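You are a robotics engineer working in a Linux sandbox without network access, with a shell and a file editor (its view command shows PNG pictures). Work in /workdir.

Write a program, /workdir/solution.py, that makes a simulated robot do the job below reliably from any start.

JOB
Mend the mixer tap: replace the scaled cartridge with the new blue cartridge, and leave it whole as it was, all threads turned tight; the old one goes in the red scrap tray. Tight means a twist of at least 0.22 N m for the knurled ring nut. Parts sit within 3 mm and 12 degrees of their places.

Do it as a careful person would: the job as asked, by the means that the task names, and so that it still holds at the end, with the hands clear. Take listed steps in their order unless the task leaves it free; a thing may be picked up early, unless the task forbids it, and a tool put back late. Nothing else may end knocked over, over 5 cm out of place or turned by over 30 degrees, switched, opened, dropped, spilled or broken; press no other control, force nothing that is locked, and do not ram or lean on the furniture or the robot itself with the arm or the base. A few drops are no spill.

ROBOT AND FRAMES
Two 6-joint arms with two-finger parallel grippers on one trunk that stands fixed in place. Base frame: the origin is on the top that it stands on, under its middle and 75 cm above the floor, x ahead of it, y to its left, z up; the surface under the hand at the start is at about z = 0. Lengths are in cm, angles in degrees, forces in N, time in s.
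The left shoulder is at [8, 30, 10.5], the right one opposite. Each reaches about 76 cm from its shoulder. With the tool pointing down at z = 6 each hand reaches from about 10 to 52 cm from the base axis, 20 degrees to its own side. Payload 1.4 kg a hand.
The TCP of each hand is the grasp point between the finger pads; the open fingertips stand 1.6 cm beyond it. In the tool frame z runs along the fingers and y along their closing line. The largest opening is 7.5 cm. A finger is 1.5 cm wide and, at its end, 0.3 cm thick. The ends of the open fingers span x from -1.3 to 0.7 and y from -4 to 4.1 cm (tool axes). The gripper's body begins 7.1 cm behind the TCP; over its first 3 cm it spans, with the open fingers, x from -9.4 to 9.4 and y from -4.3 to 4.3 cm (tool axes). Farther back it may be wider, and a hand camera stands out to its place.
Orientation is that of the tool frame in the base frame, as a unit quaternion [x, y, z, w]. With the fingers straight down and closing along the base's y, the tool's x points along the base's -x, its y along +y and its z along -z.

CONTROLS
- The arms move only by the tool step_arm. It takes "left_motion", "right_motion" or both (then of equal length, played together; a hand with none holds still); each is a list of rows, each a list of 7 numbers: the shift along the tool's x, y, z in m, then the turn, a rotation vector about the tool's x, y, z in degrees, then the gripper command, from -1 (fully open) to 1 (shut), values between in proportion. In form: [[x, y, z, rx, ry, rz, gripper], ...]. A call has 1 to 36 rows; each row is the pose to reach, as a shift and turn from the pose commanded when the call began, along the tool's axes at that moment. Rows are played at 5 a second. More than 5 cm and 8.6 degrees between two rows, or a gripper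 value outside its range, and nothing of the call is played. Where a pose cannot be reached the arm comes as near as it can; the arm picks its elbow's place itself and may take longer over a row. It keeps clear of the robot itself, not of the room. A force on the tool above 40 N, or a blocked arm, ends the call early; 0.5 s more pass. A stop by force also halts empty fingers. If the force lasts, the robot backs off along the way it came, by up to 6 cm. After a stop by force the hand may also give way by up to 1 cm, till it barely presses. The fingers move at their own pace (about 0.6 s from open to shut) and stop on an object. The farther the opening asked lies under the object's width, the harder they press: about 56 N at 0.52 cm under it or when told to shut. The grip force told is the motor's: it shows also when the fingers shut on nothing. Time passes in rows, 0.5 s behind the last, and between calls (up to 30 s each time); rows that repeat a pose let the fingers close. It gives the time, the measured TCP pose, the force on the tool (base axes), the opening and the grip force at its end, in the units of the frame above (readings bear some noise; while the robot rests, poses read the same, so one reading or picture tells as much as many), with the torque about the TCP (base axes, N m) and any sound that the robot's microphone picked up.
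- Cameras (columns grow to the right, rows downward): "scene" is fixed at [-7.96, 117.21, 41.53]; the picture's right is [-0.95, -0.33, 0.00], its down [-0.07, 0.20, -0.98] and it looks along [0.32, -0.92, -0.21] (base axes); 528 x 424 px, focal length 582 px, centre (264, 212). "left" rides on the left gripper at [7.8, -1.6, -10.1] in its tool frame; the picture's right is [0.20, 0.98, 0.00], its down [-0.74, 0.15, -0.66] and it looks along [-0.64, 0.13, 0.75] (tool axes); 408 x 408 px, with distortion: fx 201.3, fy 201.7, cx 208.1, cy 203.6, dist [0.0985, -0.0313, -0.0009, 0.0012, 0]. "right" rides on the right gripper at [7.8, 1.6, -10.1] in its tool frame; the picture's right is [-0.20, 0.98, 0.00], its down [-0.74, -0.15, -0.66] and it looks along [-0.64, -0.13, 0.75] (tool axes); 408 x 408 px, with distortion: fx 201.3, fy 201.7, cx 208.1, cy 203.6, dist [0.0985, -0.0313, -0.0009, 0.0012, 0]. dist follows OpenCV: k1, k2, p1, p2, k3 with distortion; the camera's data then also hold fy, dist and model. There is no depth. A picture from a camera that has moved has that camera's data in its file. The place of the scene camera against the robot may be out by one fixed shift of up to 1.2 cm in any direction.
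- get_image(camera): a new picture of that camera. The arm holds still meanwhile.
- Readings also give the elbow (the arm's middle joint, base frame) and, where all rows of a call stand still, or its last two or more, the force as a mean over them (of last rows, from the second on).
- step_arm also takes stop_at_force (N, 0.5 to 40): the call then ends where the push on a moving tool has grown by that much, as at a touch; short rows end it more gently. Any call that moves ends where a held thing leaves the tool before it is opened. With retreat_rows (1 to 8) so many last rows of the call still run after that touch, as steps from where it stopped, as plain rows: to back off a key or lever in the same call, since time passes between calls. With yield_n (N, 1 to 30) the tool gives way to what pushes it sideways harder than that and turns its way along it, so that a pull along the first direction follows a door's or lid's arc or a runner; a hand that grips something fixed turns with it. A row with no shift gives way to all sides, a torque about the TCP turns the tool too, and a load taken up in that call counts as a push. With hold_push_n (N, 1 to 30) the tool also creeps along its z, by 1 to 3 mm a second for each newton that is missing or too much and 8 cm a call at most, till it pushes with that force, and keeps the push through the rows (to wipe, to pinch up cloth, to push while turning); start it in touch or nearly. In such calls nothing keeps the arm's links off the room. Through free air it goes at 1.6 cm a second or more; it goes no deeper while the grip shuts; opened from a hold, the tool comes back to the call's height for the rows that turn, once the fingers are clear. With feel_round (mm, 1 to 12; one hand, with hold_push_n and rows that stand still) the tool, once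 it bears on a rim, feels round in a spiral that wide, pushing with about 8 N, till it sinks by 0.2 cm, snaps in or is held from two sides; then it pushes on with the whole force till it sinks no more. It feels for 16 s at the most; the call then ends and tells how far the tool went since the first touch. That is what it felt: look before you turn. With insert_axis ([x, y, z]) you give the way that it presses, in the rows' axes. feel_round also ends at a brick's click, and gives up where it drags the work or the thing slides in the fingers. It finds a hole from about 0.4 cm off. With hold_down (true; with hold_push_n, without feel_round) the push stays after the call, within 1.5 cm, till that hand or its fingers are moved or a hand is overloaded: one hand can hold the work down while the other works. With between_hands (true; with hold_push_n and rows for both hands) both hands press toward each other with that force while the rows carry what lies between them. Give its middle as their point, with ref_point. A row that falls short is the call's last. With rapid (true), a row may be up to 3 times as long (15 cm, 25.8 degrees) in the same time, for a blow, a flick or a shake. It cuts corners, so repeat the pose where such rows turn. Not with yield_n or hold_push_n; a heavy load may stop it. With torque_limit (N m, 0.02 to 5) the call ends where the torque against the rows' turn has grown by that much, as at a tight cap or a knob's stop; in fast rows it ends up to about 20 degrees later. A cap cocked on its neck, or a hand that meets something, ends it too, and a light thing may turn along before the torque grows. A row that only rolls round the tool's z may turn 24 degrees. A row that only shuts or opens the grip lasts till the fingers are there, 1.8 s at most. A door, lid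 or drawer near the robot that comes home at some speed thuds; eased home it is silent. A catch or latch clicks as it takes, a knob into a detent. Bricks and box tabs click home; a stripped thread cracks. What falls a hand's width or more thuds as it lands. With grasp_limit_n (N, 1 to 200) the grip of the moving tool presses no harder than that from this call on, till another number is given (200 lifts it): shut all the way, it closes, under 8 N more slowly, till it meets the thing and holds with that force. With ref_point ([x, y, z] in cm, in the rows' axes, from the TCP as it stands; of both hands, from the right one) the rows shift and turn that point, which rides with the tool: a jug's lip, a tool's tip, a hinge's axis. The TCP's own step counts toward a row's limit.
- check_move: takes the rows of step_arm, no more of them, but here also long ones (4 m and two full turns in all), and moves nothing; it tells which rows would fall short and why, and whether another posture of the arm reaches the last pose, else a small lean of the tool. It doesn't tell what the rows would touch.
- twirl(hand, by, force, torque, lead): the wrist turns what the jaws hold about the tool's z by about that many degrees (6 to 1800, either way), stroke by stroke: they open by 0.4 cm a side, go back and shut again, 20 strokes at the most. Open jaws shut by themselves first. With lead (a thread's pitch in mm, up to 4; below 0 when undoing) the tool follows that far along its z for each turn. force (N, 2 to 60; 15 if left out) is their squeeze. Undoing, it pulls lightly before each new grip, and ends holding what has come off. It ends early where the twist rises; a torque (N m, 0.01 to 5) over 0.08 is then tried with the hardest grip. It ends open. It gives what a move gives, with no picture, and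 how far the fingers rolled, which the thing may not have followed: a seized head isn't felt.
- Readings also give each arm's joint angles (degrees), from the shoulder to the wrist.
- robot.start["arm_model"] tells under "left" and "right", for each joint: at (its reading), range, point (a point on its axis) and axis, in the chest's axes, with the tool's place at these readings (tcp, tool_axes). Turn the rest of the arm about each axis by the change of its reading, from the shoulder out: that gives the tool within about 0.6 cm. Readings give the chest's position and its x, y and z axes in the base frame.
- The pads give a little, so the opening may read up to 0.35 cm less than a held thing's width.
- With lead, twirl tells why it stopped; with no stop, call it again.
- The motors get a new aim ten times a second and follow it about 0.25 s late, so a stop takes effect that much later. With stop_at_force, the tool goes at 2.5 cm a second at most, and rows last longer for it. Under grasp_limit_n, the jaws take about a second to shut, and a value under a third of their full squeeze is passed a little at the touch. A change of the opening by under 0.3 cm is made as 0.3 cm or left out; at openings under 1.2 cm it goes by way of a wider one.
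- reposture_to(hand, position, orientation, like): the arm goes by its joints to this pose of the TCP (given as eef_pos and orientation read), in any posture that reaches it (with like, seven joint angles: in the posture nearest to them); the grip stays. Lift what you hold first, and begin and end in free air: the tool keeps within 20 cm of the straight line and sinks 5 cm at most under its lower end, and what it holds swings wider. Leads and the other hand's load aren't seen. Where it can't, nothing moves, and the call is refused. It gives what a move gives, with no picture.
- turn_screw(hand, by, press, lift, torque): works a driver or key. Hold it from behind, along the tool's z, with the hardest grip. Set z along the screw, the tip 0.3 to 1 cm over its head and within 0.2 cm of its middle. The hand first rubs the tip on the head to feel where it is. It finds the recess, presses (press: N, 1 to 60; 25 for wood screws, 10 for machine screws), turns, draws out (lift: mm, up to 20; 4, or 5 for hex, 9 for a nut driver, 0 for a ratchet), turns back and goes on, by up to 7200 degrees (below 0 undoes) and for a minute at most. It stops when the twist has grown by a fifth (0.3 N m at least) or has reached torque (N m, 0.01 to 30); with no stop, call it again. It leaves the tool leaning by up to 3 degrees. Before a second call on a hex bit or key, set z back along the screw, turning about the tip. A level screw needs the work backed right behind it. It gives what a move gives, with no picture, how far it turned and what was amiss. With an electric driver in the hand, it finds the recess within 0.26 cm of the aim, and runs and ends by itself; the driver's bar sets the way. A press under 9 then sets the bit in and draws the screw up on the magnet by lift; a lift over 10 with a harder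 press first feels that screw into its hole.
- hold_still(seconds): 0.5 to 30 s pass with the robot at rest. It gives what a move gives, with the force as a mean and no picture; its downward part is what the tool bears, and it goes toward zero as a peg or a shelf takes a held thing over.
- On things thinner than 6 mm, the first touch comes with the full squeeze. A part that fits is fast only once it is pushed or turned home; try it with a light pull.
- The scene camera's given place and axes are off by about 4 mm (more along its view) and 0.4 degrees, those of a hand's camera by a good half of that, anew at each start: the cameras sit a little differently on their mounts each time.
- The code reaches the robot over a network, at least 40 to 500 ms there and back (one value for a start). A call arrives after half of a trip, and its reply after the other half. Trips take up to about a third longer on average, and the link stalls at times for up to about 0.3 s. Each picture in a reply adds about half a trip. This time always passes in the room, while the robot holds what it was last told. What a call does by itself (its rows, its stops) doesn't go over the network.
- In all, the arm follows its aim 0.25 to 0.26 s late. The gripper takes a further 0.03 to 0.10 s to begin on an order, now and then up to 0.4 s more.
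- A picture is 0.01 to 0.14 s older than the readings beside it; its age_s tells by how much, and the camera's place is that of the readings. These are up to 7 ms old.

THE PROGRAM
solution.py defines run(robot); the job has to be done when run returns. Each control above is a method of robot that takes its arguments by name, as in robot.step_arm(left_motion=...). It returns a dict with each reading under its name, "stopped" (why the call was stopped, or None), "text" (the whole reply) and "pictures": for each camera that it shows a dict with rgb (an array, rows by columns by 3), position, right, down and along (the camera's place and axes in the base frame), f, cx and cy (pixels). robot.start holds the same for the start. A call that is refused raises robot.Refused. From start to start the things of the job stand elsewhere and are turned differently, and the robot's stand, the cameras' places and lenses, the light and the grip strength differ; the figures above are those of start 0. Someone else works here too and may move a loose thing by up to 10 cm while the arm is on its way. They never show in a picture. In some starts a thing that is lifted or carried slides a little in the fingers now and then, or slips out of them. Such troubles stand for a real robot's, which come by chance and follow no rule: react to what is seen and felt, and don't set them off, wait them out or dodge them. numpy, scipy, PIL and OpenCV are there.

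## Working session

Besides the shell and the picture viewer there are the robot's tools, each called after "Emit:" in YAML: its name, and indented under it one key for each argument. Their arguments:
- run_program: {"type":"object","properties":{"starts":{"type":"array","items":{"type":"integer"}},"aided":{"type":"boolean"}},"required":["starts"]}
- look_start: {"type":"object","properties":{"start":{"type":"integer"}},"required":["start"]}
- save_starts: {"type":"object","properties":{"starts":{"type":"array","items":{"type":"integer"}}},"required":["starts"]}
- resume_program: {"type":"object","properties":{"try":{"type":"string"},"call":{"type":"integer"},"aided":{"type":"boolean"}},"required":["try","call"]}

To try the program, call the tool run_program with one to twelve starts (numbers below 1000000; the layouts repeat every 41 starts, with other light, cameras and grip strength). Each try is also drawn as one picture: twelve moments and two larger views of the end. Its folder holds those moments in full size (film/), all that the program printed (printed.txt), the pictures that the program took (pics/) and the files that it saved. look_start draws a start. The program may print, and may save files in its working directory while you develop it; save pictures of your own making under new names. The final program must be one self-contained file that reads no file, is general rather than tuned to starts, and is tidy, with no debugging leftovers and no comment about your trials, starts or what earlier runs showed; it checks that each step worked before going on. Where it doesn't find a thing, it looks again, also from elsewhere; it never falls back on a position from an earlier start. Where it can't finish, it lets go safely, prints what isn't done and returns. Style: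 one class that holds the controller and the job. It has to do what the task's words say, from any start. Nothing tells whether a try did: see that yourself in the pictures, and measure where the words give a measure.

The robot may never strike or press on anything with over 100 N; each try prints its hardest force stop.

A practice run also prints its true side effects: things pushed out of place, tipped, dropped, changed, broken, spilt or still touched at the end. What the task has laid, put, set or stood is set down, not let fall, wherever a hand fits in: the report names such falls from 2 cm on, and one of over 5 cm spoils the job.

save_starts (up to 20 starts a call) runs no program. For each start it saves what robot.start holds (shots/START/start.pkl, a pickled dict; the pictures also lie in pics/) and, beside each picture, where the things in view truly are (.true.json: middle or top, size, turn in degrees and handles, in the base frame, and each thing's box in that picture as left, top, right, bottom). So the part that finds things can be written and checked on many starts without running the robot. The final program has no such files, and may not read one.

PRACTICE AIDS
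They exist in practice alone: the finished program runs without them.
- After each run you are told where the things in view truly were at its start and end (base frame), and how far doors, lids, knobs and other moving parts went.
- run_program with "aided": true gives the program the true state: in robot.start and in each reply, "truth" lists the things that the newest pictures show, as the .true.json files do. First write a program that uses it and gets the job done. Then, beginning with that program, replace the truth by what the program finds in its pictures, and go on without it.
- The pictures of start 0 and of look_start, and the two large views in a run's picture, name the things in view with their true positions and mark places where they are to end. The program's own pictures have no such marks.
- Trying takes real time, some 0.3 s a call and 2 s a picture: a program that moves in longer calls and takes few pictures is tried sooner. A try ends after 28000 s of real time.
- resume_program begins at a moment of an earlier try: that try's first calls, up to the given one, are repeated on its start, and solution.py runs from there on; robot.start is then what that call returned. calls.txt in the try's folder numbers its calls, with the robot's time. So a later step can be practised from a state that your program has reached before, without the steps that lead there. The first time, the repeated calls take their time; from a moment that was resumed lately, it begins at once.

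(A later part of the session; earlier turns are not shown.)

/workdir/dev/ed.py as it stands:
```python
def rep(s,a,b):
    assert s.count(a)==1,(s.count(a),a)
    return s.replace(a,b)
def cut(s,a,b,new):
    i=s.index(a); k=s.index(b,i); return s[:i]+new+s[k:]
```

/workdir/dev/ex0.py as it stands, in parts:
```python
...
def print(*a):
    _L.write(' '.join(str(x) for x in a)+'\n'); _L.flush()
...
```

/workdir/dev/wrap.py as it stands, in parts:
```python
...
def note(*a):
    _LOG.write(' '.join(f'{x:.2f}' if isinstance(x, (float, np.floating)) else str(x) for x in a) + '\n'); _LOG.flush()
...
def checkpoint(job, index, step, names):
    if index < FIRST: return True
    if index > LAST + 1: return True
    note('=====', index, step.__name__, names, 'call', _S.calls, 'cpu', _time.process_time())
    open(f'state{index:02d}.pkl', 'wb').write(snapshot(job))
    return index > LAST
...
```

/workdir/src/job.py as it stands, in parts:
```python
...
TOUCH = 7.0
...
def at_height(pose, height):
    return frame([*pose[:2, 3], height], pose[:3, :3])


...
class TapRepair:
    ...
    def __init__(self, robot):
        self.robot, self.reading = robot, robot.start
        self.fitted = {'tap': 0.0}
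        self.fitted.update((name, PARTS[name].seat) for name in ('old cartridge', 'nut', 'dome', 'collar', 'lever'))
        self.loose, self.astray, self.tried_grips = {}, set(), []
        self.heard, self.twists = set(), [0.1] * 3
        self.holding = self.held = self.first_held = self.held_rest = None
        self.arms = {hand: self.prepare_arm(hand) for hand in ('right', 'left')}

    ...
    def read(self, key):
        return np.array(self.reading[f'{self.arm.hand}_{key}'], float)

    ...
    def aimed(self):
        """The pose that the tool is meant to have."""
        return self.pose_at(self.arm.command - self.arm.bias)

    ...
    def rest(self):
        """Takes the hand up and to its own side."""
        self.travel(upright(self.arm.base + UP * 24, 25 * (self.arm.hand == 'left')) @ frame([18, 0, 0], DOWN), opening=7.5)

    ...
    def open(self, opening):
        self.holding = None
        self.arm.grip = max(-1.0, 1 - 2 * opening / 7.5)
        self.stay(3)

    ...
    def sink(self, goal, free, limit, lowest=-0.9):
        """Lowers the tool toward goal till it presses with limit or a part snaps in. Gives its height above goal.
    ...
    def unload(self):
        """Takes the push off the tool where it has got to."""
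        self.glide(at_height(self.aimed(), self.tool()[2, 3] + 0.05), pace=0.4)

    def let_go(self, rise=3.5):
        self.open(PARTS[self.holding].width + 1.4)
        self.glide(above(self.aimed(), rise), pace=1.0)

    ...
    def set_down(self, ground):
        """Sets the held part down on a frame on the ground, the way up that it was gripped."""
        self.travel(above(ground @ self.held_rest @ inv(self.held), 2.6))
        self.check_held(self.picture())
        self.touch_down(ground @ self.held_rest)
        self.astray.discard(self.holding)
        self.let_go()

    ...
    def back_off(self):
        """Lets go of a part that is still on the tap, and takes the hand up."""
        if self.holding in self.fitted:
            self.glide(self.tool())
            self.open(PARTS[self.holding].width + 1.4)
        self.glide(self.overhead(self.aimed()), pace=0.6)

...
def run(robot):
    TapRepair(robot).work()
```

```bash
cd /workdir && sed -n 420,800p src/job.py
```

```text
        if fit.support > 0.45:
            self.arm.places[slab] = fit.pose
        return fit.support > 0.45

    def tap_in(self, pic):
        """The tap's pose by this picture; if it has gone, it is searched for and the step fails."""
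        if not self.track('plate', pic):
            self.find_flat('plate')
            raise RuntimeError('the tap has moved')
        return self.arm.places['plate']

    def looks_like(self, name, pic, pose):
        """Whether the colour at this pose is that of the part."""
        radius, height, low, high = {'new cartridge': (0.9, 2.7, -3, -0.15), 'old cartridge': (0.9, 2.7, 0.1, 0.7),
                                     'collar': (1.12, 0.8, 0.6, 3), 'nut': (1.5, 1.3, 0.1, 0.7)}.get(name, (1.3, 2.2, -0.3, 0.13))
        theta = np.radians(np.arange(0, 360, 15))
        points = carry(pose, np.c_[radius * np.cos(theta), radius * np.sin(theta), height + 0 * theta])
        points = points[visible(pic, points)]
        note('  tint', name, np.median(tint(pic, points), 1) if len(points) else None)  #DBG
        return len(points) > 3 and low < np.median(tint(pic, points)[1]) < high

    def spot_part(self, name, pic):
        """The pose of a loose part that is still about where it was, or None."""
        ground, rest = footing(name, self.loose[name])
        guess, spread = ground @ rest, (1, 1, 0.12, 0.4, 0.4, 4)
        if name in self.astray and slant_of(name, self.loose[name]) > 6:
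            guess, spread = self.loose[name], (1, 1, 0.12, 1, 1, 4)
        fit = match(pic, shape_of(name, guess), guess, spread, inv(rest) @ frame(UP), self.on_tap(), 14)
        note('spot', name, fit.pose[:3, 3], yaw_of(fit.pose), 'tilt', tilt_of(fit.pose), 'moved', fit.pose[:3, 3] - guess[:3, 3], 'support', fit.support, fit.count)  #DBG
        show(pic, shape_of(name, guess), fit, self.on_tap())  #DBG
        return by_key(name, pic, fit.pose) if fit.support > 0.5 and self.looks_like(name, pic, fit.pose) else None

    def beyond(self, slab, points):
        """How far points lie outside the outline of the board, the plate or the tray."""
        if slab not in self.arm.places:
            return np.full(np.shape(points)[:-1], np.inf)
        local = carry(inv(levelled(self.arm.places[slab])), points)[..., :2] + [0, 1.5 * (slab == 'plate')]
        return (np.abs(local) - np.array(SLABS[slab][0]) / 2).max(-1)

    def ground_at(self, points):
        """The height of the surface under points."""
        on_slab = np.minimum(self.beyond('board', points), self.beyond('plate', points)) < 0
        return self.arm.table + BOARD_TOP * on_slab + TRAY_FLOOR * (self.beyond('tray', points) < 0)

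    def can_work_at(self, place):
        """Whether the hand gets to a place without meeting the robot or the leaflet."""
        x, y, base = *place[:2], self.arm.base
        return (6.5 < np.hypot(x - base[0], y - base[1]) < 53 and np.hypot(x - base[0], y + base[1]) > 22 and np.hypot(x, y) > 11
                and x < LEAFLET + 1 and y > WALL + 6 and (x > 8 or y > 42))

    def fits_near(self, name, pic, place, reach, *slants):
        """Fits of a part with its middle within reach of a place, for each way that it can rest, the best first."""
        others, place = self.on_tap(), np.r_[place[:2], self.ground_at(place)]
        search, fits = int(1.2 * reach * pic.focal[0] / norm(pic.pose[:3, 3] - place)), []
        for rest in rests_of(name):
            stack, middle = shape_of(name.replace('new', 'old'), rest), middle_of(name, rest)
            centre, found = inv(rest) @ frame(middle), []
            for yaw in range(0, 360, 8) if name == 'lever' or attitude(rest) == 'lying' else (0,):
                guess = upright(place, yaw) @ frame(middle * [-1, -1, 0]) @ rest
                points, tangents = seen_edges(pic, stack, guess)
                found.append((best_shift(pic, *pixels_and_normals(pic, guess, points[::2], tangents[::2]), search)[1]
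                              if len(points) > 30 else -1, guess))
            for _, guess in sorted(found, key=lambda each: -each[0])[:2]:
                pose = match(pic, stack, guess, (3, 3, 0.1, 0.5, 0.5, 5), centre, others, search).pose
                on_edge = above(pose, self.arm.table + BOARD_TOP / 2 - place[2])
                for guess in [pose] + [on_edge @ centre @ tilt @ inv(centre) for tilt in tilts(*slants)[1:]]:
                    fits.append(match(pic, stack, guess, (1, 1, 0.3, 2, 2, 5), centre, others, 2 if guess is pose else 6))
        return sorted(fits, key=lambda each: -each.score)

    def fits_on_tap(self, name, pic):
        """Fits of a part that has fallen back onto the tap, level or askew, the best first."""
        spec, centre = PARTS[name], frame(UP * PARTS[name].height / 2)
        guesses = [raised(self.arm.places['plate'], height) @ centre @ tilt @ inv(centre)
                   for height in np.arange(spec.seat, spec.entry + 0.1, 0.75) for tilt in tilts(16, 34)]
        return sorted((match(pic, {name: 0.0}, guess, (0.4, 0.4, 0.3, 4, 4, 5), centre, self.on_tap(), 10)
                       for guess in guesses), key=lambda each: -each.score)

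    def recognise(self, name, pics, place):
        """The score and the pose of a part near a place that all these pictures bear out best."""
        centre, best = frame(middle_of(name, np.eye(4))), (35.0, None, [])
        on_tap = norm(place[:2] - self.arm.places['plate'][:2, 3]) < 1
        slants = (12, 24) * any(abs(self.beyond(slab, place)) < 4 for slab in SLABS)
        for first in pics:
            guesses = self.fits_on_tap(name, first) if on_tap else self.fits_near(name, first, place, 2.0, *slants)
            for pose in (each.pose for rank, each in enumerate(guesses) if rank < 4 or slant_of(name, each.pose) < 5):
                stack = {name: 0.0} if on_tap else shape_of(name.replace('new', 'old'), pose)
                pose, fits = match_all(pics, stack, pose, centre, self.on_tap())
                views = [(pic, fit) for pic, fit in zip(pics, fits) if fit.support > 0.5 and self.looks_like(name, pic, fit.pose)]
                score = sum(fit.score for fit in fits) - min(slant_of(name, pose), 10)
                score += 20 * (name == 'collar' and attitude(pose) == 'standing')
                note('  hypothesis', middle_of(name, pose), 'tilt', tilt_of(pose), 'yaw', yaw_of(pose), [f's{each.support:.2f} e{each.score:.0f}' for each in fits], score, len(views))  #DBG
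                if len(views) > 1 and score > best[0]:
                    best = score, pose, sorted(views, key=lambda each: -each[1].score)
        score, pose, views = best
        if views: note('examined', name, middle_of(name, pose), 'tilt', tilt_of(pose), 'yaw', yaw_of(pose), 'score', score)  #DBG
        if views: show(views[0][0], shape_of(name, pose), views[0][1], self.on_tap())  #DBG
        if views and name == 'new cartridge' and attitude(pose) == 'standing':
            yaws = [yaw for yaw in (key_turn(pic, fit.pose) for pic, fit in views) if yaw is not None]
            pose = raised(pose, 0, yaws[0] if yaws else 180 - self.turned_away(pose))
        return score, pose

    def turned_away(self, pose):
        """By how much a part's key or handle is turned away from the arm's base."""
        return wrap(yaw_of(pose) + 90 - bearing_of(pose[:3, 3] - self.arm.base))

    def likely_places(self, name):
        """Looks over the table and yields places where a part may be, the clear ones at once and the doubtful ones last."""
        arm, last, tap = self.arm, self.loose[name][:3, 3], self.arm.places['plate'][:3, 3]
        spots = [carry(upright(arm.base, -np.sign(arm.base[1]) * bearing), [reach, 0, 0]) for reach, bearings in (
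            (14, (60, 0, -60)), (25, (70, 40, 5, -30, -65, -100)), (39, (60, 35, 5, -25, -55))) for bearing in bearings]
        hints = [(25.0 if norm((last - tap)[:2]) < 12 else 20.0, tap)]
        for spot in [last] + sorted(filter(self.can_work_at, spots), key=lambda each: norm(each - last)):
            pic = self.view(spot, 19.0 if norm(spot - arm.base) > 18 else 12.5, 3.0)
            for place in list(filter(self.can_work_at, odd_spots(pic, arm.table + 1.8, self.on_tap())))[:20]:
                fit = self.fits_near(name, pic, place, 3.5 if name == 'lever' else 2.5)[0]
                if fit.score > 7 and fit.support > 0.45 and self.looks_like(name, pic, fit.pose):
                    hints.append((fit.score + 8 * (norm(fit.pose[:2, 3] - last[:2]) < 6), middle_of(name, fit.pose)))
            hints.sort(key=lambda each: -each[0])
            note('search', name, spot, [(place, round(score)) for score, place in hints[:4]])  #DBG
            show(pic, {}, None, self.on_tap())  #DBG
            while hints and hints[0][0] > 21:
                yield hints.pop(0)[1]
        yield from (place for _, place in hints[:16])

    def find_part(self, name):
        """Searches for a part that is not where it was, looking at each likely place from three sides."""
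        tap, score, pose = self.arm.places['plate'], 0.0, None
        tried = [middle_of(other, pose) for other, pose in self.loose.items() if other != name and other not in self.astray]
        for place in filter(self.can_work_at, self.likely_places(name)):
            if any(norm((place - other)[:2]) < 2 for other in tried):
                continue
            tried.append(place)
            height = 18.0 if norm(place[:2] - tap[:2, 3]) < 18 else 12.5
            pics = [self.view(place, height, 3.0, azimuth) for azimuth in (0, 70, -70)]
            for pic in pics: show(pic, {name: 0.0}, SimpleNamespace(pose=upright(place), support=-1.0), self.on_tap())  #DBG
            score, pose = max((score, pose), self.recognise(name, pics, place), key=lambda each: each[0])
            if score > 48:
                break
        if pose is None:
            raise LookupError(f'the {name} was not found')
        self.astray.discard(name)
        local = inv(tap) @ pose
        if norm(carry(local, UP)[:2]) < 0.4 and tilt_of(local) < 13:
            self.fitted[name] = max(local[2, 3], PARTS[name].seat)
            del self.loose[name]
            raise RuntimeError(f'the {name} has fallen onto the tap')
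        self.loose[name] = pose
        if (tilt_of(pose) > 6 or self.beyond('board', pose[:3, 3]) > -PARTS[name].radius
                or PARTS[name].keyed and abs(self.turned_away(pose)) > 100):
            self.astray.add(name)

    def pose_of(self, name):
        return raised(self.arm.places['plate'], self.fitted[name]) if name in self.fitted else self.loose[name]

    def sight(self, name):
        """Looks at a part that is to be gripped; if it has gone, it is searched for and the step fails."""
        pic = self.picture()
        if name in self.fitted:
            self.tap_in(pic)
        else:
            pose = self.spot_part(name, pic)
            if pose is None or norm(step_of(inv(self.loose[name]) @ pose)[3:]) > 25:
                self.find_part(name)
                raise RuntimeError(f'the {name} has moved')
            self.loose[name] = pose
        return self.pose_of(name)

    def check_held(self, pic):
        """Measures how the held part sits between the fingers."""
        name, pads = self.holding, inv(self.held) @ frame(UP * 0.8)
        stack = {name: 0.0} if attitude(self.held_rest) == 'standing' else shape_of(name, self.held_rest)
        fit = match(pic, stack, pic.tool @ self.held, (0.12, 0.05, 0.12, 0.6, 1.5, 2), pads, self.on_tap(), 5)
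        if fit.support < 0.7:
            slid = [match(pic, stack, pic.tool @ frame(UP * slide, turn([0, tip, 0])) @ self.held, (0.4, 0.08, 0.4, 1.5, 8, 8),
                          pads, self.on_tap(), 10, (5, 3, 2, 1.5)) for slide in (0, 0.5, 1.0, 1.5) for tip in (-12, 0, 12)]
            fit = max([fit] + slid, key=lambda each: each.support + 0.12 * (each is fit))
        note('held', name, step_of(inv(pic.tool @ self.held @ pads) @ fit.pose @ pads), 'support', fit.support, fit.count)  #DBG
        show(pic, stack, fit, self.on_tap())  #DBG
        if fit.support > 0.42:
            self.held = inv(pic.tool) @ by_key(name, pic, fit.pose)
        return fit.support > 0.42

    def has_slid(self):
        """Whether the held part has moved so far in the fingers that it needs a new grip."""
        gripped = UP * (PARTS[self.holding].hold - 0.8)
        return (norm(carry(self.held, gripped) - carry(self.first_held, gripped)) > 0.6
                or tilt_of(inv(self.first_held) @ self.held) > (6 if self.holding == 'nut' else 10))

    def clutter(self, name):
        """Points within the things on the table, but for this part."""
        table = self.arm.table
        grid = np.stack(np.meshgrid(np.arange(-8, 58, 0.6), np.arange(-45, 72, 0.6), np.arange(0.9, 15) + table), -1).reshape(-1, 3)
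        x, y, z = (grid - UP * table).T
        solid = (self.ground_at(grid) > grid[:, 2]) | (np.abs(self.beyond('tray', grid) + 0.3) < 0.45) & (z < 2.2)
        solid |= (np.abs(x - LEAFLET - 0.73 * z) < 0.4) & (np.abs(y - self.arm.places['plate'][1, 3]) < 30)
        solid |= (np.hypot(x, y) < 7) | (np.hypot(x - 6, np.abs(y) - 30) < 4.5)
        for other, pose in self.on_tap() + [each for each in self.loose.items() if each[0] != name]:
            solid |= inside(SHAPES[other], carry(inv(pose), grid), 0.15)
        return grid[solid]

    # Gripping and setting down

    def effort(self, pose, rise, grip):
        """How awkward it is to hold a part by this grip from a pose up to rise above it."""
        joints = [self.joints_for(raised(pose, height) @ grip, 3.5) for height in (rise, 0)]
        return np.inf if joints[0] is None or joints[1] is None else abs(joints[0][5]) / 15

    def best_grip(self, name, source, rise, target=None, target_rise=0.0):
        """The grip that leans least and lets a part go up from source and down to target. Gives its cost too."""
        azimuths = np.array([60, 75, 90, 105, 120, 270] if name == 'lever' else range(0, 360, 15))
        best, clutter = (np.inf, None), self.clutter(name) if name in self.loose else np.zeros((0, 3))
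        clutter = clutter[clutter[:, 2] > source[2, 3] + 0.4]
        for lean in (0,) if name == 'nut' else range(0, 42, 3):
            if lean >= best[0]:
                break
            grips = [grip_on(name, azimuth, lean) for azimuth in azimuths]
            costs = lean + np.array([self.effort(source, rise, grip) + crowding(clutter, source @ grip, PARTS[name].width + 2.2)
                                     for grip in grips])
            if target is not None:
                later = np.array([self.effort(target, target_rise, grip) for grip in grips])
                costs += later if PARTS[name].keyed else later.min()
            if PARTS[name].keyed:
                costs += np.abs(wrap(azimuths - 90)) / 8
            if costs.min() < best[0]:
                best = costs.min(), grips[costs.argmin()]
        return best

    def best_turn(self, target, rise):
        """The target, turned about its axis as suits the arm that holds a part."""
        return min((raised(target, 0, yaw) for yaw in range(0, 360, 15)),
                   key=lambda pose: self.effort(pose, rise, self.held_rest @ inv(self.held)))

    def close(self, name):
        self.arm.grip = 1.0
        self.stay(6, grasp_limit_n=PARTS[name].squeeze)
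        if abs(self.read('grip_width') - PARTS[name].width) > 0.4:
            self.open(PARTS[name].width + 2)
            raise RuntimeError(f'the fingers missed the {name}')

    def open(self, opening):
        self.holding = None
        self.arm.grip = max(-1.0, 1 - 2 * opening / 7.5)
        self.stay(3)

    def come_to(self, name, grip, opening):
        """Brings the fingers to a part, looking on the way."""
        hover = max(3.5, 15.2 - self.fitted[name] - PARTS[name].hold + FINGERTIP) if name in self.fitted else 3.5
        self.travel(above(self.pose_of(name) @ grip, hover), opening)
        for _ in range(3):
            before = self.pose_of(name)
            pose = self.sight(name)
            if norm(pose[:2, 3] - before[:2, 3]) < 0.6:
                break
            self.glide(above(pose @ grip, hover))
        self.glide(above(pose @ grip, 2.0), pace=1.0)
        self.trim(above(pose @ grip, 2.0))
        self.settle(above(pose @ grip, 0.7), 0.15)
        goal = self.sight(name) @ grip
        if name in self.astray or attitude(pose) != 'standing':
            goal = above(goal, max(self.sink(above(goal, 0.1), 0.5, TOUCH, 0.0), 0))
        self.settle(goal, 0.11)

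    def take_hold(self, name):
        self.close(name)
        self.holding, self.held = name, inv(self.tool()) @ self.pose_of(name)
        self.held[1, 3] -= carry(self.held, UP * (PARTS[name].hold - 0.8))[1]
        self.first_held, self.held_rest = self.held, footing(name, self.pose_of(name))[1]

    def grasp(self, name, grip):
        if grip is None:
            raise RuntimeError(f'the {name} is out of reach')
        note('GRASP', name, step_of(grip @ frame(axes=DOWN)))  #DBG
        self.come_to(name, grip, PARTS[name].width + 2.2)
        self.take_hold(name)

    def lose_hold(self):
        name, self.holding = self.holding, None
        if name not in self.fitted:
            self.loose[name] = at_height(levelled(self.tool()), self.arm.table)
            self.astray.add(name)
        raise RuntimeError(f'the {name} slipped out of the fingers')

    def push(self):
        """How hard the tool presses down, beyond the joints' friction."""
        return self.read('contact_force')[2] - self.arm.drag

    def sink(self, goal, free, limit, lowest=-0.9):
        """Lowers the tool toward goal till it presses with limit or a part snaps in. Gives its height above goal.

        More than free above goal it should meet nothing; there it is steered onto the line that leads down to goal.
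        """
        height, step, drags = self.aimed()[2, 3] - goal[2, 3], 0.3, []
        self.heard.clear()
        while True:
            height -= step
            stopped = self.glide(above(goal, height))
            *aside, actual = (self.tool() - goal)[:3, 3]
            step = 0.3 if self.push() < 12 else 0.15
            note('  sink', height, actual, np.array(aside))  #DBG
            if actual > free and actual - height < 0.5:
                drags.append(self.read('contact_force')[2])
                self.arm.drag = np.clip(np.median(drags), 0, 8)
                self.trim(above(goal, height), 0.7)
                if actual < free + 0.45 and norm(aside) > 0.08 and len(drags) < 9:
                    step = 0.06
            elif self.push() > limit and actual - height > 0.1 or self.read('contact_force')[2] > 33:
                return actual
            if stopped or 'snap' in self.heard or actual < lowest or height < actual - 2.5:
                return actual

    def unload(self):
        """Takes the push off the tool where it has got to."""
        self.glide(at_height(self.aimed(), self.tool()[2, 3] + 0.05), pace=0.4)

    def let_go(self, rise=3.5):
        self.open(PARTS[self.holding].width + 1.4)
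        self.glide(above(self.aimed(), rise), pace=1.0)

    def touch_down(self, target):
        """Lowers the held part from just above a pose till the ground bears it."""
        goal = target @ inv(self.held)
        self.settle(above(goal, 1.5), 0.2)
        if not -1.8 < self.sink(goal, 0.5, TOUCH, -1.8) < 1.0:
            raise RuntimeError(f'the {self.holding} does not come to rest where it should')
        self.unload()
        self.loose[self.holding] = self.tool() @ self.held

    def set_down(self, ground):
        """Sets the held part down on a frame on the ground, the way up that it was gripped."""
        self.travel(above(ground @ self.held_rest @ inv(self.held), 2.6))
        self.check_held(self.picture())
        self.touch_down(ground @ self.held_rest)
        self.astray.discard(self.holding)
        self.let_go()

    def pick_up(self, name, grip):
        self.grasp(name, grip)
        del self.loose[name]
        self.glide(above(self.aimed(), 2.0), pace=0.5)
        self.check_held(self.picture())

    def free_spot(self):
        """A pose on the board for the held part, away from the other parts and from the tap."""
        name, arm = self.holding, self.arm
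        pic = self.view(arm.places['board'][:3, 3], 20.0, 3.0)
        if not self.track('board', pic):
            pic = self.find_flat('board')[0]
        board = at_height(levelled(arm.places['board']), arm.table + BOARD_TOP)
        taken = [(arm.places['plate'][:2, 3], 15.0), (carry(arm.places['plate'], [0, -9, 0])[:2], 10.0), (arm.base[:2], 18.0)]
        for other, pose in self.loose.items():
            if other != name:
                taken.append((pose[:2, 3], 10.0 if 'cartridge' in other else 7.0))
                taken += [(carry(pose, [0, -6, 0])[:2], 6.0)] * (other == 'lever')
        for spot in odd_spots(pic, board[2, 3] + 1, self.in_hand(pic)):
            if self.beyond('board', spot) < -1.8 and all(norm(spot[:2] - point) > 4 for point, _ in taken):
                note('unknown thing at', spot)  #DBG
                taken.append((spot[:2], 7.0))
        options, grip = [], inv(self.held)
        for x in np.arange(-7.5, 7.6, 1):
            for y in np.arange(-8.5, 8.6, 1):
                place = carry(board, [x, y, 0])
                for aside in (0, 45, -45, 90, -90):
                    pose = upright(place, bearing_of(place - arm.base) + aside - azimuth_of(grip))
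                    ends = [place, carry(pose, [0, -6, 0])] if name == 'lever' else [place]
                    room = min(norm(end[:2] - point) - gap + 5 * k for k, end in enumerate(ends) for point, gap in taken)
                    cost = abs(norm((place - arm.base)[:2]) - 27) / 6 - norm([x, y]) / 4 - min(room, 0.5) * 10 + abs(aside) / 5
                    cost += max(abs(self.turned_away(pose)) - 30, 0) * PARTS[name].keyed
                    options.append((cost, pose, [grip]))
        return self.clearest(name, options, PARTS[name].width + 1.4)[0]

    # Fallen parts

    def clearest(self, name, options, opening):
        """Of several (cost, ground frame, tool poses in it), the one that best keeps clear of the things on the table."""
        clutter, best = self.clutter(name), (np.inf, None, None)
        for cost, ground, tools in sorted(options, key=lambda each: each[0]):
            for tool in tools:
                if cost < best[0]:
                    cost += crowding(clutter[clutter[:, 2] > ground[2, 3] + 0.4], ground @ tool, opening)
                if cost < best[0]:
                    cost += self.effort(ground, 3.5, tool)
```

```bash
cd /workdir && sed -n 800,1170p src/job.py
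```

```text
                    cost += self.effort(ground, 3.5, tool)
            if cost < best[0]:
                best = cost, ground, tools
        if best[1] is None:
            raise LookupError(f'the {name} is out of reach')
        note('clearest', best[0], best[1][:3, 3], yaw_of(best[1]), step_of(best[2][0] @ frame(axes=DOWN)))  #DBG
        return best[1:]

    def gather(self, name):
        """Picks a part up from wherever it has fallen, as it lies, by a grip that has not failed before."""
        pose, options = self.loose[name], []
        ground, rest = footing(name, pose)
        if slant_of(name, pose) > 8:
            ground = pose @ inv(rest)
        azimuths = (0, 180) if attitude(rest) == 'lying' else range(0, 360, 15)
        if name == 'lever':
            azimuths = [bearing_of(rest[:3, 1]) + side + aside for side in (0, 180) for aside in (0, -12, 12, -24, 24)]
        for tool in (pinch(pad_height(name, rest), azimuth, lean) for azimuth in azimuths for lean in range(-36, 37, 6)):
            at = ground @ tool
            cost = (360 - tilt_of(tool) - tilt_of(at)) / 2 + 60 * abs(at[2, 1])
            cost += 60 * sum(norm(step_of(inv(at) @ other) * [10, 10, 10, 1, 1, 1]) < 25 for other in self.tried_grips)
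            options.append((cost, ground, [tool]))
        self.tried_grips.append(ground @ self.clearest(name, options, PARTS[name].width + 2.2)[1][0])
        self.pick_up(name, inv(pose) @ self.tried_grips[-1])
        self.tried_grips.clear()

    def free_lane(self):
        """A frame on level ground for the held part, with room for the hand to lean either way along its x."""
        arm, options = self.arm, []
        tools = turning_grips(self.holding, self.held_rest) + [self.held_rest @ inv(self.held)]
        around = np.array([[x, y, 0] for x in (-4.5, 4.5) for y in (-4.5, 4.5)])
        others = [pose[:2, 3] for pose in (arm.places['plate'], *self.loose.values())]
        for reach in (24, 28, 32):
            for bearing in range(-20, 100, 6):
                place = carry(upright(arm.base, bearing), [reach, 0, 0])
                if np.ptp(self.ground_at(place + around)) == 0 and place[1] < arm.places['board'][1, 3] + 24:
                    cost = 5 * max(0, 13 - min(norm(place[:2] - other) for other in others)) + 4 * (self.beyond('board', place) > 0)
                    options += [(cost + abs(reach - 28) / 2, upright(place + UP * self.ground_at(place), bearing + side + aside), tools)
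                                for side in (90, -90) for aside in (0, -25, 25)]
        return self.clearest(self.holding, options, PARTS[self.holding].width + 2.2)[0]

    def turn_up(self, name):
        """Grips a fallen part with the hand leaning one way, and sets it down with the hand leaning the other.

        That stands a cartridge up, and puts an inverted part on its edge.
        """
        pose = self.sight(name)
        ground, rest = footing(name, pose)
        before, after = turning_grips(name, rest)
        self.grasp(name, inv(pose) @ ground @ before)
        self.astray.add(name)
        self.glide(above(self.aimed(), 5.0), pace=0.5)
        self.glide(above(ground @ after, 2.6))
        self.picture()  #DBG
        self.touch_down(ground @ after @ self.held)
        self.picture()  #DBG
        self.let_go()

    def push_over(self, name):
        """Rolls a part that stands on its edge onto its underside with the tips of the shut fingers."""
        spec, ground = PARTS[name], footing(name, self.loose[name])[0]
        pivot, spoke = np.array([0.9 - spec.hold, 0, 0]), np.array([spec.height, 0, 1.45 * spec.radius])
        tips = [pivot + spoke + [1.5, 0, 0]] + [pivot + turn([0, -angle, 0]) @ spoke + UP * angle / 150 for angle in range(0, 76, 15)]
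        options = [(lean + min(azimuth % 180, -azimuth % 180) / 10, ground, [frame(tip) @ pinch(0.56, azimuth, lean) for tip in tips])
                   for azimuth in range(0, 360, 30) for lean in range(0, 31, 10)]
        start, *path = (ground @ tool for tool in self.clearest(name, options, 0.0)[1])
        self.travel(above(start, 2.5), opening=0.0)
        self.settle(start, 0.15)
        self.play([self.leaned(tool) for tool in path], pace=0.25)
        self.glide(above(path[-1], 3.5), pace=1.0)

    def put_by(self, name):
        """Stands a part that is off the tap on the board, whichever way it has fallen."""
        for _ in range(8):
            if not self.holding:
                self.find_part(name)
                if name not in self.astray:
                    return
                if attitude(self.loose[name]) == 'lying' and 'cartridge' not in name:
                    self.push_over(name)
                    continue
                self.gather(name)
            if attitude(self.held_rest) == 'standing':
                self.set_down(self.free_spot())
                if name != 'new cartridge' and abs(self.turned_away(self.sight(name))) * PARTS[name].keyed < 100:
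                    return
            else:
                self.set_down(self.free_lane())
                self.turn_up(name)
        raise RuntimeError(f'the {name} cannot be stood up')

    # Work on the tap

    def draw_off(self, name):
        """Pulls the held part up until it is clear of the tap."""
        spec, start = PARTS[name], self.aimed()
        rise = spec.seat + spec.guided - (inv(self.arm.places['plate']) @ start @ self.held)[2, 3]
        if self.glide(above(start, rise), pace=0.25) or self.tool()[2, 3] < start[2, 3] + rise - 1.0:
            raise RuntimeError(f'the {name} does not come off')
        del self.fitted[name]
        self.glide(above(start, rise + max(spec.entry + 1.5 - spec.seat - spec.guided, 0)), pace=0.6)
        pic = self.picture()
        self.check_held(pic)
        self.track('plate', pic)

    def strokes(self):
        """The grips on the nut at the two ends of a turning stroke, as azimuths on the tap."""
        tap = self.arm.places['plate']
        middle = bearing_of(tap[:3, 3] - self.arm.base) - yaw_of(tap)
        return middle - 84, middle + 84

    def round_nut(self, start, end, lift):
        """Moves the tool about the nut from one azimuth to another."""
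        nut = raised(self.pose_of('nut'), lift)
        self.play([self.leaned(nut @ grip_on('nut', azimuth)) for azimuth in np.linspace(start, end, int(abs(end - start) / 15) + 2)[1:]])

    def wind(self, start, end, lift):
        """Turns the gripped nut in steps till it resists. Gives the twist that it bore over three steps, in N m."""
        way, now, twists, borne = np.sign(end - start), start, [0.0] * 3, 0.0
        while abs(end - now) > 0.5 and borne < 0.5:
            step = way * min(14 if twists[-1] < 0.18 else 3, abs(end - now))
            self.fitted['nut'] += step * PITCH / 360
            self.round_nut(now, now + step, lift)
            now += step
            self.twists.append(-way * self.read('torque')[2])
            twists.append(self.twists[-1] - np.median(self.twists))
            borne = max(borne, twists[-1] if twists[-1] > 0.85 else min(twists[-3:]))
            drift = norm(self.tool()[:2, 3] - self.aimed()[:2, 3])
            note('  step', round(now - start), round(twists[-1], 2), drift)  #DBG
            if drift > 0.9:
                break
        if twists[-1] > 0.18:
            self.round_nut(now, now - way * twists[-1] * 7, lift)
        return borne

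    def regrip_nut(self, azimuth):
        tap = self.arm.places['plate']
        middle = np.mean(self.strokes())
        self.open(PARTS['nut'].width + 1.8)
        self.round_nut(middle + wrap(azimuth_of(inv(tap) @ self.aimed()) - middle), azimuth, 0.2)
        self.fitted['nut'] = PARTS['nut'].seat + np.clip(self.seat_gap('nut'), 0, 0.6)
        self.settle(self.pose_of('nut') @ grip_on('nut', azimuth), 0.12)
        self.take_hold('nut')

    def nut_is_free(self):
        """Pulls lightly on the nut and tells if it follows."""
        start, before = self.aimed(), self.tool()[2, 3]
        for pull in np.arange(0.2, 2.0, 0.2):
            self.glide(above(start, pull))
            risen, force = self.tool()[2, 3] - before, -self.read('contact_force')[2] - 1.5 * self.arm.drag
            note('  pull', pull, risen, self.read('contact_force'))  #DBG
            if force > 8:
                break
            if risen > 0.6:
                return True
        self.glide(start)
        return False

    def unscrew(self):
        low, high = self.strokes()
        self.grasp('nut', grip_on('nut', low))
        for _ in range(14):
            self.wind(low, high, 0.12)
            if self.nut_is_free():
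                self.held = inv(self.tool()) @ raised(self.pose_of('nut'), self.tool()[2, 3] - (self.pose_of('nut') @ grip_on('nut', 0))[2, 3])
                return
            self.regrip_nut(low)
        raise RuntimeError('the nut does not come off')

    def take_off(self, name):
        if name == 'nut':
            self.unscrew()
        else:
            self.grasp(name, self.best_grip(name, self.pose_of(name), PARTS[name].guided)[1])
        self.draw_off(name)

    def remove(self, name):
        if name in self.fitted:
            self.take_off(name)
        self.put_by(name)

    def scrap_cost(self, hand):
        """The cheapest way for this hand to take the old cartridge from the tap to the tray: cost, grip and place."""
        self.arm = self.arms[hand]
        places = {**self.arms['right'].places, **self.arms['left'].places, **self.arm.places}
        tray = at_height(levelled(places['tray']), self.arm.table + TRAY_FLOOR)
        outward = tray[:3, 3] - self.arm.base
        tray[:3, 3] -= outward * [1, 1, 0] / norm(outward) * np.clip(norm(outward) - 40, 0, 2.5)
        tray[1, 3] += np.clip(WALL + 14 - tray[1, 3], 0, 2.5)
        source = raised(places['plate'], PARTS['old cartridge'].seat)
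        return (*self.best_grip('old cartridge', source, PARTS['old cartridge'].guided, tray, 3.0), tray)

    def use_hand(self, hand):
        if self.arm.hand != hand:
            self.rest()
            self.arm = self.arms[hand]
        if not self.arm.calibrated:
            self.calibrate()

    def choose_scrap_hand(self):
        arm, costs = self.arm, {hand: self.scrap_cost(hand)[0] for hand in ('right', 'left')}
        note('scrap costs', costs)  #DBG
        self.arm = arm
        self.use_hand('right' if costs['left'] > max(20, costs['right']) else 'left')

    def scrap(self):
        name = 'old cartridge'
        self.use_hand(self.arm.hand)
        if name in self.fitted:
            self.find_flat('tray')
            self.grasp(name, self.scrap_cost(self.arm.hand)[1])
            self.draw_off(name)
        if not self.holding:
            try:
                self.find_part(name)
                self.gather(name)
            except LookupError:
                self.use_hand('right' if self.arm.hand == 'left' else 'left')
                raise
        self.find_flat('tray')
        self.set_down(self.best_turn(self.scrap_cost(self.arm.hand)[2], 3.0))
        self.sight(name)
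        self.find_flat('tray')
        if self.beyond('tray', middle_of(name, self.loose[name])) > -1.5:
            raise RuntimeError(f'the {name} is not in the tray')

    def aim(self, yaw, height):
        """Holds the part over the tap's axis at this height and looks at both. Gives the pose of its seat."""
        for _ in range(4):
            self.settle(raised(self.arm.places['plate'], height, yaw) @ inv(self.held), 0.15)
            pic = self.picture()
            if not self.check_held(pic) or self.has_slid():
                raise RuntimeError(f'the {self.holding} does not sit right in the fingers')
            tap = self.tap_in(pic)
            error = step_of(inv(raised(tap, height, yaw)) @ pic.tool @ self.held)
            note('aim', error)  #DBG
            if norm(error[:2]) < 0.25 and abs(error[5]) < 2:
                break
        return raised(tap, PARTS[self.holding].seat, yaw)

    def put_on(self, name):
        """Lowers the held part onto the tap till it is past every rim. Gives the tool's pose with the part seated.

        Where the part lands on a rim, it is lifted and tried again a little aside, along a spiral.
        """
        spec, tap = PARTS[name], self.arm.places['plate']
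        yaw = 0.0 if spec.keyed else yaw_of(inv(tap) @ self.best_turn(raised(tap, spec.seat), spec.guided))
        if name == 'nut':
            yaw = self.strokes()[1] - azimuth_of(inv(self.held))
        self.travel(raised(tap, spec.entry + 1.9, yaw) @ inv(self.held))
        pic = self.picture()
        self.check_held(pic)
        self.tap_in(pic)
        for count in range(12):
            seat = self.aim(yaw, spec.seat + spec.rim + 1.6)
            aside = carry(upright([0, 0, 0], 137.5 * count), [0.08 * np.sqrt(count), 0, 0])
            goal = seat @ frame(aside) @ inv(self.held)
            gap = self.sink(goal, spec.rim + 0.25, TOUCH)
            if name == 'new cartridge' and gap < spec.rim - 0.5:
                gap = self.sink(goal, np.inf, spec.push + count)
            note('landed', name, gap, aside)  #DBG
            if gap < spec.past:
                return goal
            if name == 'new cartridge' and gap < 1.2:
                yaw = -yaw + 4 * (yaw <= 0)
        raise RuntimeError(f'the {name} does not go on')

    def height_on_tap(self, name, gaps):
        """How far a part on the tap stands above its seat by a picture, tried from these gaps, and how well it fits."""
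        pic = self.picture()
        seat = raised(self.tap_in(pic), PARTS[name].seat)
        below = [each for each in self.on_tap() if each[0] != name]
        fit = max((match(pic, shape_of(name, seat), raised(seat, gap), (0.06, 0.06, 0.3, 1.5, 1.5, 5), frame(UP), below)
                   for gap in gaps), key=lambda each: each.support)
        note('seat gap', name, step_of(inv(seat) @ fit.pose), fit.support)  #DBG
        show(pic, shape_of(name, seat), fit, below)  #DBG
        return (inv(seat) @ fit.pose)[2, 3], fit.support

    def seat_gap(self, name):
        gap, support = self.height_on_tap(name, (0.0, 0.3, 0.6, 1.0, 1.5))
        if support < 0.45:
            raise RuntimeError(f'the {name} is not seen on the tap')
        return gap

    def press_home(self, name):
        """Presses on a part from above with the fingertips."""
        spec = PARTS[name]
        lift = spec.height + FINGERTIP - spec.hold
        grip = above(self.best_grip(name, raised(self.pose_of(name), lift), 1.0)[1], lift)
        self.come_to(name, above(grip, 1.0), spec.press)
        self.sink(raised(self.arm.places['plate'], spec.seat) @ grip, 0.7, 28)
        self.glide(at_height(self.aimed(), 17.5), pace=1.0)
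        self.open(spec.width + 1.4)

    def screw_on(self):
        low, high = self.strokes()
        self.fitted['nut'] = (inv(self.arm.places['plate']) @ self.tool())[2, 3] - PARTS['nut'].hold
        slips = 0
        for count in range(14):
            twist = self.wind(high, low, -0.1)
            note('stroke', count, twist)  #DBG
            slips += twist > 0.35
            if twist > 0.5 or slips == 3:
                return
            self.regrip_nut(high)
        raise RuntimeError('the nut does not get tight')

    def refit(self, name):
        spec = PARTS[name]
        self.use_hand('left')
        if name in self.fitted:
            self.take_off(name)
        if self.holding or name in self.astray or attitude(self.loose[name]) != 'standing':
            self.put_by(name)
        self.pick_up(name, self.best_grip(name, self.loose[name], 3.5, raised(self.arm.places['plate'], spec.seat), spec.guided)[1])
        goal = self.put_on(name)
        self.fitted[name] = spec.seat
        if name == 'nut':
            self.screw_on()
        else:
            if spec.snaps and 'snap' not in self.heard:
                self.sink(goal, np.inf, spec.push)
            self.unload()
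        self.fitted[name] = spec.seat
        self.let_go(spec.entry + 2.5 - spec.seat)
        gap = self.seat_gap(name)
        if spec.press is not None and (gap > 0.2 or spec.snaps and 'snap' not in self.heard):
            self.press_home(name)
            gap = self.seat_gap(name)
        if gap > 0.28:
            self.fitted[name] += gap
            raise RuntimeError(f'the {name} is not in its seat')

    def look_round(self):
        self.arm = self.arms['right']
        self.find_flat('tray')
        self.use_hand('left')
        self.loose['new cartridge'] = self.find_flat('board')[1].pose
        self.find_part('new cartridge')

    def back_off(self):
        """Lets go of a part that is still on the tap, and takes the hand up."""
        if self.holding in self.fitted:
            self.glide(self.tool())
            self.open(PARTS[self.holding].width + 1.4)
        self.glide(self.overhead(self.aimed()), pace=0.6)

    def steps(self):
        return ([(self.look_round,)] + [(self.remove, name) for name in ('lever', 'collar', 'dome', 'nut')]
                + [(self.choose_scrap_hand,), (self.scrap,)]
                + [(self.refit, name) for name in ('new cartridge', 'nut', 'dome', 'collar', 'lever')] + [(self.rest,)])

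    def work(self):
        for index, (step, *names) in enumerate(self.steps()):
            if checkpoint(self, index, step, names): continue  #DBG
            for attempt in range(6):
                try:
                    if attempt:
                        self.back_off()
                    step(*names)
                    break
                except (RuntimeError, LookupError, self.robot.Refused) as trouble:
                    note('TROUBLE', trouble, traceback.extract_tb(trouble.__traceback__)[-2:][0].name)  #DBG
                    print(trouble)
            else:
                return


def run(robot):
    TapRepair(robot).work()
```

```bash
cd /workdir && cat dev/build.py && cat dev/x4.py && cat dev/wrap.py && cat dev/ed.py && ls runs | tail -30
```

```text
"""build.py final | build.py dev [last] | build.py resume RUN INDEX [last] [extra.py]"""
import sys,pickle,base64,zlib,re
src=open('/workdir/src/geo.py').read()+open('/workdir/src/job.py').read()
if sys.argv[1]=='final':
    out=''.join(l for l in src.splitlines(True) if '#DBG' not in l)
else:
    state=None;first=0;calls=0;rest=sys.argv[2:]
    if sys.argv[1]=='resume':
        first=int(rest[1].split('@')[0])
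        if '@' in rest[1]:
            f=open(f'/workdir/runs/{rest[0]}/allstates.pkl','rb')
            while True:
                c,raw=pickle.load(f)
                if c==int(rest[1].split('@')[1]): break
        else: raw=open(f'/workdir/runs/{rest[0]}/state{first:02d}.pkl','rb').read()
        calls=pickle.loads(raw)[1]
        state=base64.b64encode(zlib.compress(raw)).decode(); rest=rest[2:]; print('resume at call',calls)
    last=int(rest[0]) if rest else 99
    out=src+f'\nSTATE={state!r}\nFIRST={first}\nLAST={last}\nCALLS0={calls}\nEXTRA=None\n'+open('/workdir/dev/wrap.py').read()
    if len(rest)>1: out+=open(rest[1]).read()
open('/workdir/solution.py','w').write(out)
compile(out,'solution.py','exec')

DROPS = {'off': ('lever', 'collar', 'dome', 'nut', 'old cartridge'), 'on': ('new cartridge',)}
UPTO = 7
def EXTRA(job):
    rng = np.random.default_rng(int(abs(job.reading['left_eef_pos'][2]) * 1000 + abs(job.reading['right_eef_pos'][0]) * 77700) + 1)
    done = getattr(job, 'done', set()); job.done = done
    T = TapRepair
    draw_off, put_on = T.draw_off, T.put_on
    def d(self, name):
        draw_off(self, name)
        if name in DROPS['off'] and ('off', name) not in done:
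            done.add(('off', name)); _S.drop = int(rng.integers(0, 24))
    def p(self, name):
        if name in DROPS['on'] and ('on', name) not in done:
            done.add(('on', name)); _S.drop = int(rng.integers(0, 16))
        return put_on(self, name)
    T.draw_off, T.put_on = d, p
    out = []
    for index, (step, *names) in enumerate(job.steps()):
        if index > UPTO: break
        if checkpoint(job, index, step, names): continue
        for attempt in range(6):
            try:
                if attempt: job.back_off()
                step(*names); out.append(f'{index}:{attempt}'); break
            except (RuntimeError, LookupError, job.robot.Refused) as trouble:
                note('TROUBLE', trouble, [f.name for f in traceback.extract_tb(trouble.__traceback__)][1:])
                if 'was not found' in str(trouble) and attempt > 1: out.append(f'{index}:NOTFOUND'); break
        else: out.append(f'{index}:FAIL')
        if out[-1][-1] not in '0123456':
            try:
                if job.holding: job.open(7.5)
                job.back_off(); job.loose.pop(names[0] if names else 'old cartridge', None)
            except Exception: pass
    print(out)


# ---- development wrapper ----
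import pickle, base64, zlib, traceback, time as _time, os
np.set_printoptions(suppress=True, precision=2, linewidth=220)
_LOG = open('log.txt', 'w')
_S = SimpleNamespace(calls=CALLS0, truth=None, n=0, job=None, drop=None)
def note(*a):
    _LOG.write(' '.join(f'{x:.2f}' if isinstance(x, (float, np.floating)) else str(x) for x in a) + '\n'); _LOG.flush()
def trace(job, rows):
    r = job.reading; a = job.arm
    extra = [l for l in r['text'].split('\n') if l.strip() and not l.startswith(('left_', 'right_', 'chest', 'time', 'left joints', 'right joints', 'truth'))]
    want = job.pose_at(a.command - a.bias); got = job.tool()
    note(f'    #{_S.calls} t{r["time"]} n{rows} {a.hand[0]}', want[:3, 3], 'err', got[:3, 3] - want[:3, 3], np.round(step_of(got @ inv(want))[3:], 1), 'F', r[a.hand + '_contact_force'], 'T', r[a.hand + '_torque'], 'w', r[a.hand + '_grip_width'], r[a.hand + '_gripper_force'], r['stopped'] or '', extra or '')
def show(pic, stack, fit, others=()):
    _S.n += 1
    p = {k: v for k, v in vars(pic).items() if k != 'edges'}; p['rgb'] = np.uint8(p['rgb'])
    pickle.dump(dict(pic=p, stack=dict(stack), fit=fit and vars(fit), others=list(others), truth=_S.truth, call=_S.calls, holding=_S.job and _S.job.holding), open(f'fit{_S.n:03d}_{(list(stack) or ["sea"])[-1].split()[-1 if "ca" not in (list(stack) or [""])[-1] else -2][:3]}.pkl', 'wb'))
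    note(f'      [fit{_S.n:03d}]')
class _Robot:
    def __init__(s, r): s._r = r; s.start = r.start; s.Refused = r.Refused; s._last = None
    def __getattr__(s, k):
        def f(**kw):
            if _S.job is not None: _ALL.write(pickle.dumps((_S.calls, snapshot(_S.job)))); _ALL.flush()
            if _S.drop is not None and k == 'step_arm' and _S.job.holding and _S.job.holding not in _S.job.fitted:
                key = _S.job.arm.hand + '_motion'; rows = kw[key]
                if _S.drop < len(rows):
                    cut = _S.drop; _S.drop = None
                    rows = rows[:cut] + [r[:6] + [-0.6] for r in (rows[cut:] + rows[-1:] * 2)[:2]]
                    s._r.step_arm(**{key: rows})
                    out = s._r.step_arm(**{key: [[0, 0, 0, 0, 0, 0, 1]] * 5}); _S.calls += 2
                    out['stopped'] = 'DROPPED'; note('DROP', _S.job.holding, out[_S.job.arm.hand + '_eef_pos'])
                    return out
                _S.drop -= len(rows)
            out = getattr(s._r, k)(**kw); _S.calls += 1
            t = out.get('truth')
            if t and k == 'get_image':
                t = t['things'] if isinstance(t, dict) else t
                _S.truth = t
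                cur = {x['name']: (tuple(x['centre']), x['yaw'], x['tilt']) for x in t if 'centre' in x}
                s._last = s._last or {}
                ch = {n: v for n, v in cur.items() if s._last.get(n) != v}; s._last.update(cur)
                if ch: note('      truth', '; '.join(f'{n.split()[-2][:5]}.{n.split()[-1][:4]} {list(v[0])} y{v[1]:.0f} t{v[2]}' for n, v in ch.items()))
            return out
        return f
_ALL = open('allstates.pkl', 'wb')
def snapshot(job):
    st = {k: v for k, v in vars(job).items() if k not in ('robot', 'reading')}
    keep = {h: a.pictures for h, a in job.arms.items()}
    for a in job.arms.values(): a.pictures = []
    raw = pickle.dumps((st, _S.calls, {k: v for k, v in job.reading.items() if k not in ('pictures', 'truth')}))
    for h, a in job.arms.items(): a.pictures = keep[h]
    return raw
def checkpoint(job, index, step, names):
    if index < FIRST: return True
    if index > LAST + 1: return True
    note('=====', index, step.__name__, names, 'call', _S.calls, 'cpu', _time.process_time())
    open(f'state{index:02d}.pkl', 'wb').write(snapshot(job))
    return index > LAST
def run(robot):
    r = _Robot(robot)
    try:
        if STATE:
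            job = TapRepair.__new__(TapRepair); st, _, reading = pickle.loads(zlib.decompress(base64.b64decode(STATE)))
            vars(job).update(st); job.robot = r; job.reading = reading
            vars(job).setdefault('tried_grips', [])
            for a in job.arms.values(): vars(a).setdefault('calibrated', bool(a.offset.any()))
        else:
            job = TapRepair(r)
        _S.job = job
        EXTRA(job) if EXTRA else job.work()
    except Exception:
        note(traceback.format_exc()); print(traceback.format_exc()[-700:])
    note('END call', _S.calls, 'cpu', _time.process_time())
def rep(s,a,b):
    assert s.count(a)==1,(s.count(a),a)
    return s.replace(a,b)
def cut(s,a,b,new):
    i=s.index(a); k=s.index(b,i); return s[:i]+new+s[k:]
013_start0
014_start0
015_start0
016_start0
017_start1
017_start3
017_start5
017_start8
018_start10
018_start11
018_start12
018_start14
018_start16
018_start18
018_start2
018_start4
018_start6
018_start7
018_start8
018_start9
019_start41
019_start43
019_start45
019_start47
020_start41
021_start42
021_start44
021_start46
021_start48
022_start48
```

```bash
cd /workdir && cp src/job.py dev/job_v5.py && cp src/geo.py dev/geo_v5.py && python3 - <<'EOF'
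import sys; sys.path.insert(0,'dev')
from ed import rep,cut
s=open('src/job.py').read()
s=cut(s,"    def steps(self):","def run(robot):",'''    def give_up(self):
        """Sets down what the hand holds, where there is room or else straight below, and takes the hand away."""
        with suppress(*self.troubles):
            self.back_off()
        for find_room in (self.free_spot, self.free_lane):
            with suppress(*self.troubles):
                if self.holding:
                    self.set_down(find_room())
        with suppress(*self.troubles):
            if self.holding:
                self.sink(at_height(self.aimed(), self.arm.table), np.inf, TOUCH, 0.0)
                self.unload()
                self.let_go()
        with suppress(*self.troubles):
            if not self.holding:
                self.rest()

    def attempt(self, step, *names):
        """Tries a step up to six times. Gives None if it worked, else the last trouble."""
        for count in range(6):
            try:
                if count:
                    self.back_off()
                return step(*names)
            except self.troubles as trouble:
                note('TROUBLE', trouble, [each.name for each in traceback.extract_tb(trouble.__traceback__)][1:])  #DBG
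                last = trouble
        return last

    def steps(self):
        covers = ('lever', 'collar', 'dome', 'nut')
        return ([('find the tap, the tray and the new cartridge', self.look_round)]
                + [(f'take the {name} off', self.remove, name) for name in covers]
                + [('get a hand to the old cartridge', self.choose_scrap_hand), ('put the old cartridge in the tray', self.scrap)]
                + [(f'fit the {name}', self.refit, name) for name in ('new cartridge', *covers[::-1])]
                + [('take the hand away', self.rest)])

    def work(self):
        steps = self.steps()
        for index, (_, step, *names) in enumerate(steps):
            if checkpoint(self, index, step, names): continue  #DBG
            trouble = self.attempt(step, *names)
            if trouble:
                self.give_up()
                print(f'Stopped: {trouble}. Not done: ' + '; '.join(words for words, *_ in steps[index:]) + '.')
                return
        print('The tap is mended, and the old cartridge is in the tray.')


''')
s=rep(s,"        self.robot, self.reading = robot, robot.start\n","        self.robot, self.reading = robot, robot.start\n        self.troubles = RuntimeError, LookupError, np.linalg.LinAlgError, robot.Refused\n")
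open('src/job.py','w').write(s)
x=open('dev/x4.py').read()
x=rep(x,"for index, (step, *names) in","for index, (_, step, *names) in")
open('dev/x4.py','w').write(x)
EOF
python3 dev/build.py dev && cat dev/lg.py
```

```text
"""lg.py RUN [from_pattern] [to_pattern] [-v]: compact log"""
import sys,glob,re
v='-v' in sys.argv; a=[x for x in sys.argv[1:] if x!='-v']
L=open(glob.glob(f'/workdir/runs/{a[0]}*/log.txt')[0]).read().split('\n')
if len(a)>1:
    i=next(k for k,l in enumerate(L) if re.search(a[1],l)); L=L[i:]
if len(a)>2:
    i=next((k for k,l in enumerate(L) if k and re.search(a[2],l)),len(L)); L=L[:i+1]
out=[];last=''
for l in L:
    l=re.sub(r'\s+',' ',l).replace('[ ','[').replace(' ]',']').strip()
    if l.startswith('[fit'): out[-1]+=' '+l[4:-1].lstrip('0').join('<>'); continue
    if l.startswith('#'):
        last=l
        if not v and not re.search('heard|stopped|reach|commanded',l): continue
    if l.startswith('tint') and not v: continue
    if l.startswith(('sink','pull','step')) and not v:
        m=re.search(r'F \[.*?, .*?, (.*?)\]',last); l=' '.join(l.split()[:3])+(f' f{m[1]}' if m else '')
        if out[-1].startswith(l[:4]): out[-1]+=' |'+l[4:]; continue
    out.append(l[:230] if l.startswith(('truth','#')) else l)
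print('\n'.join(out))
```

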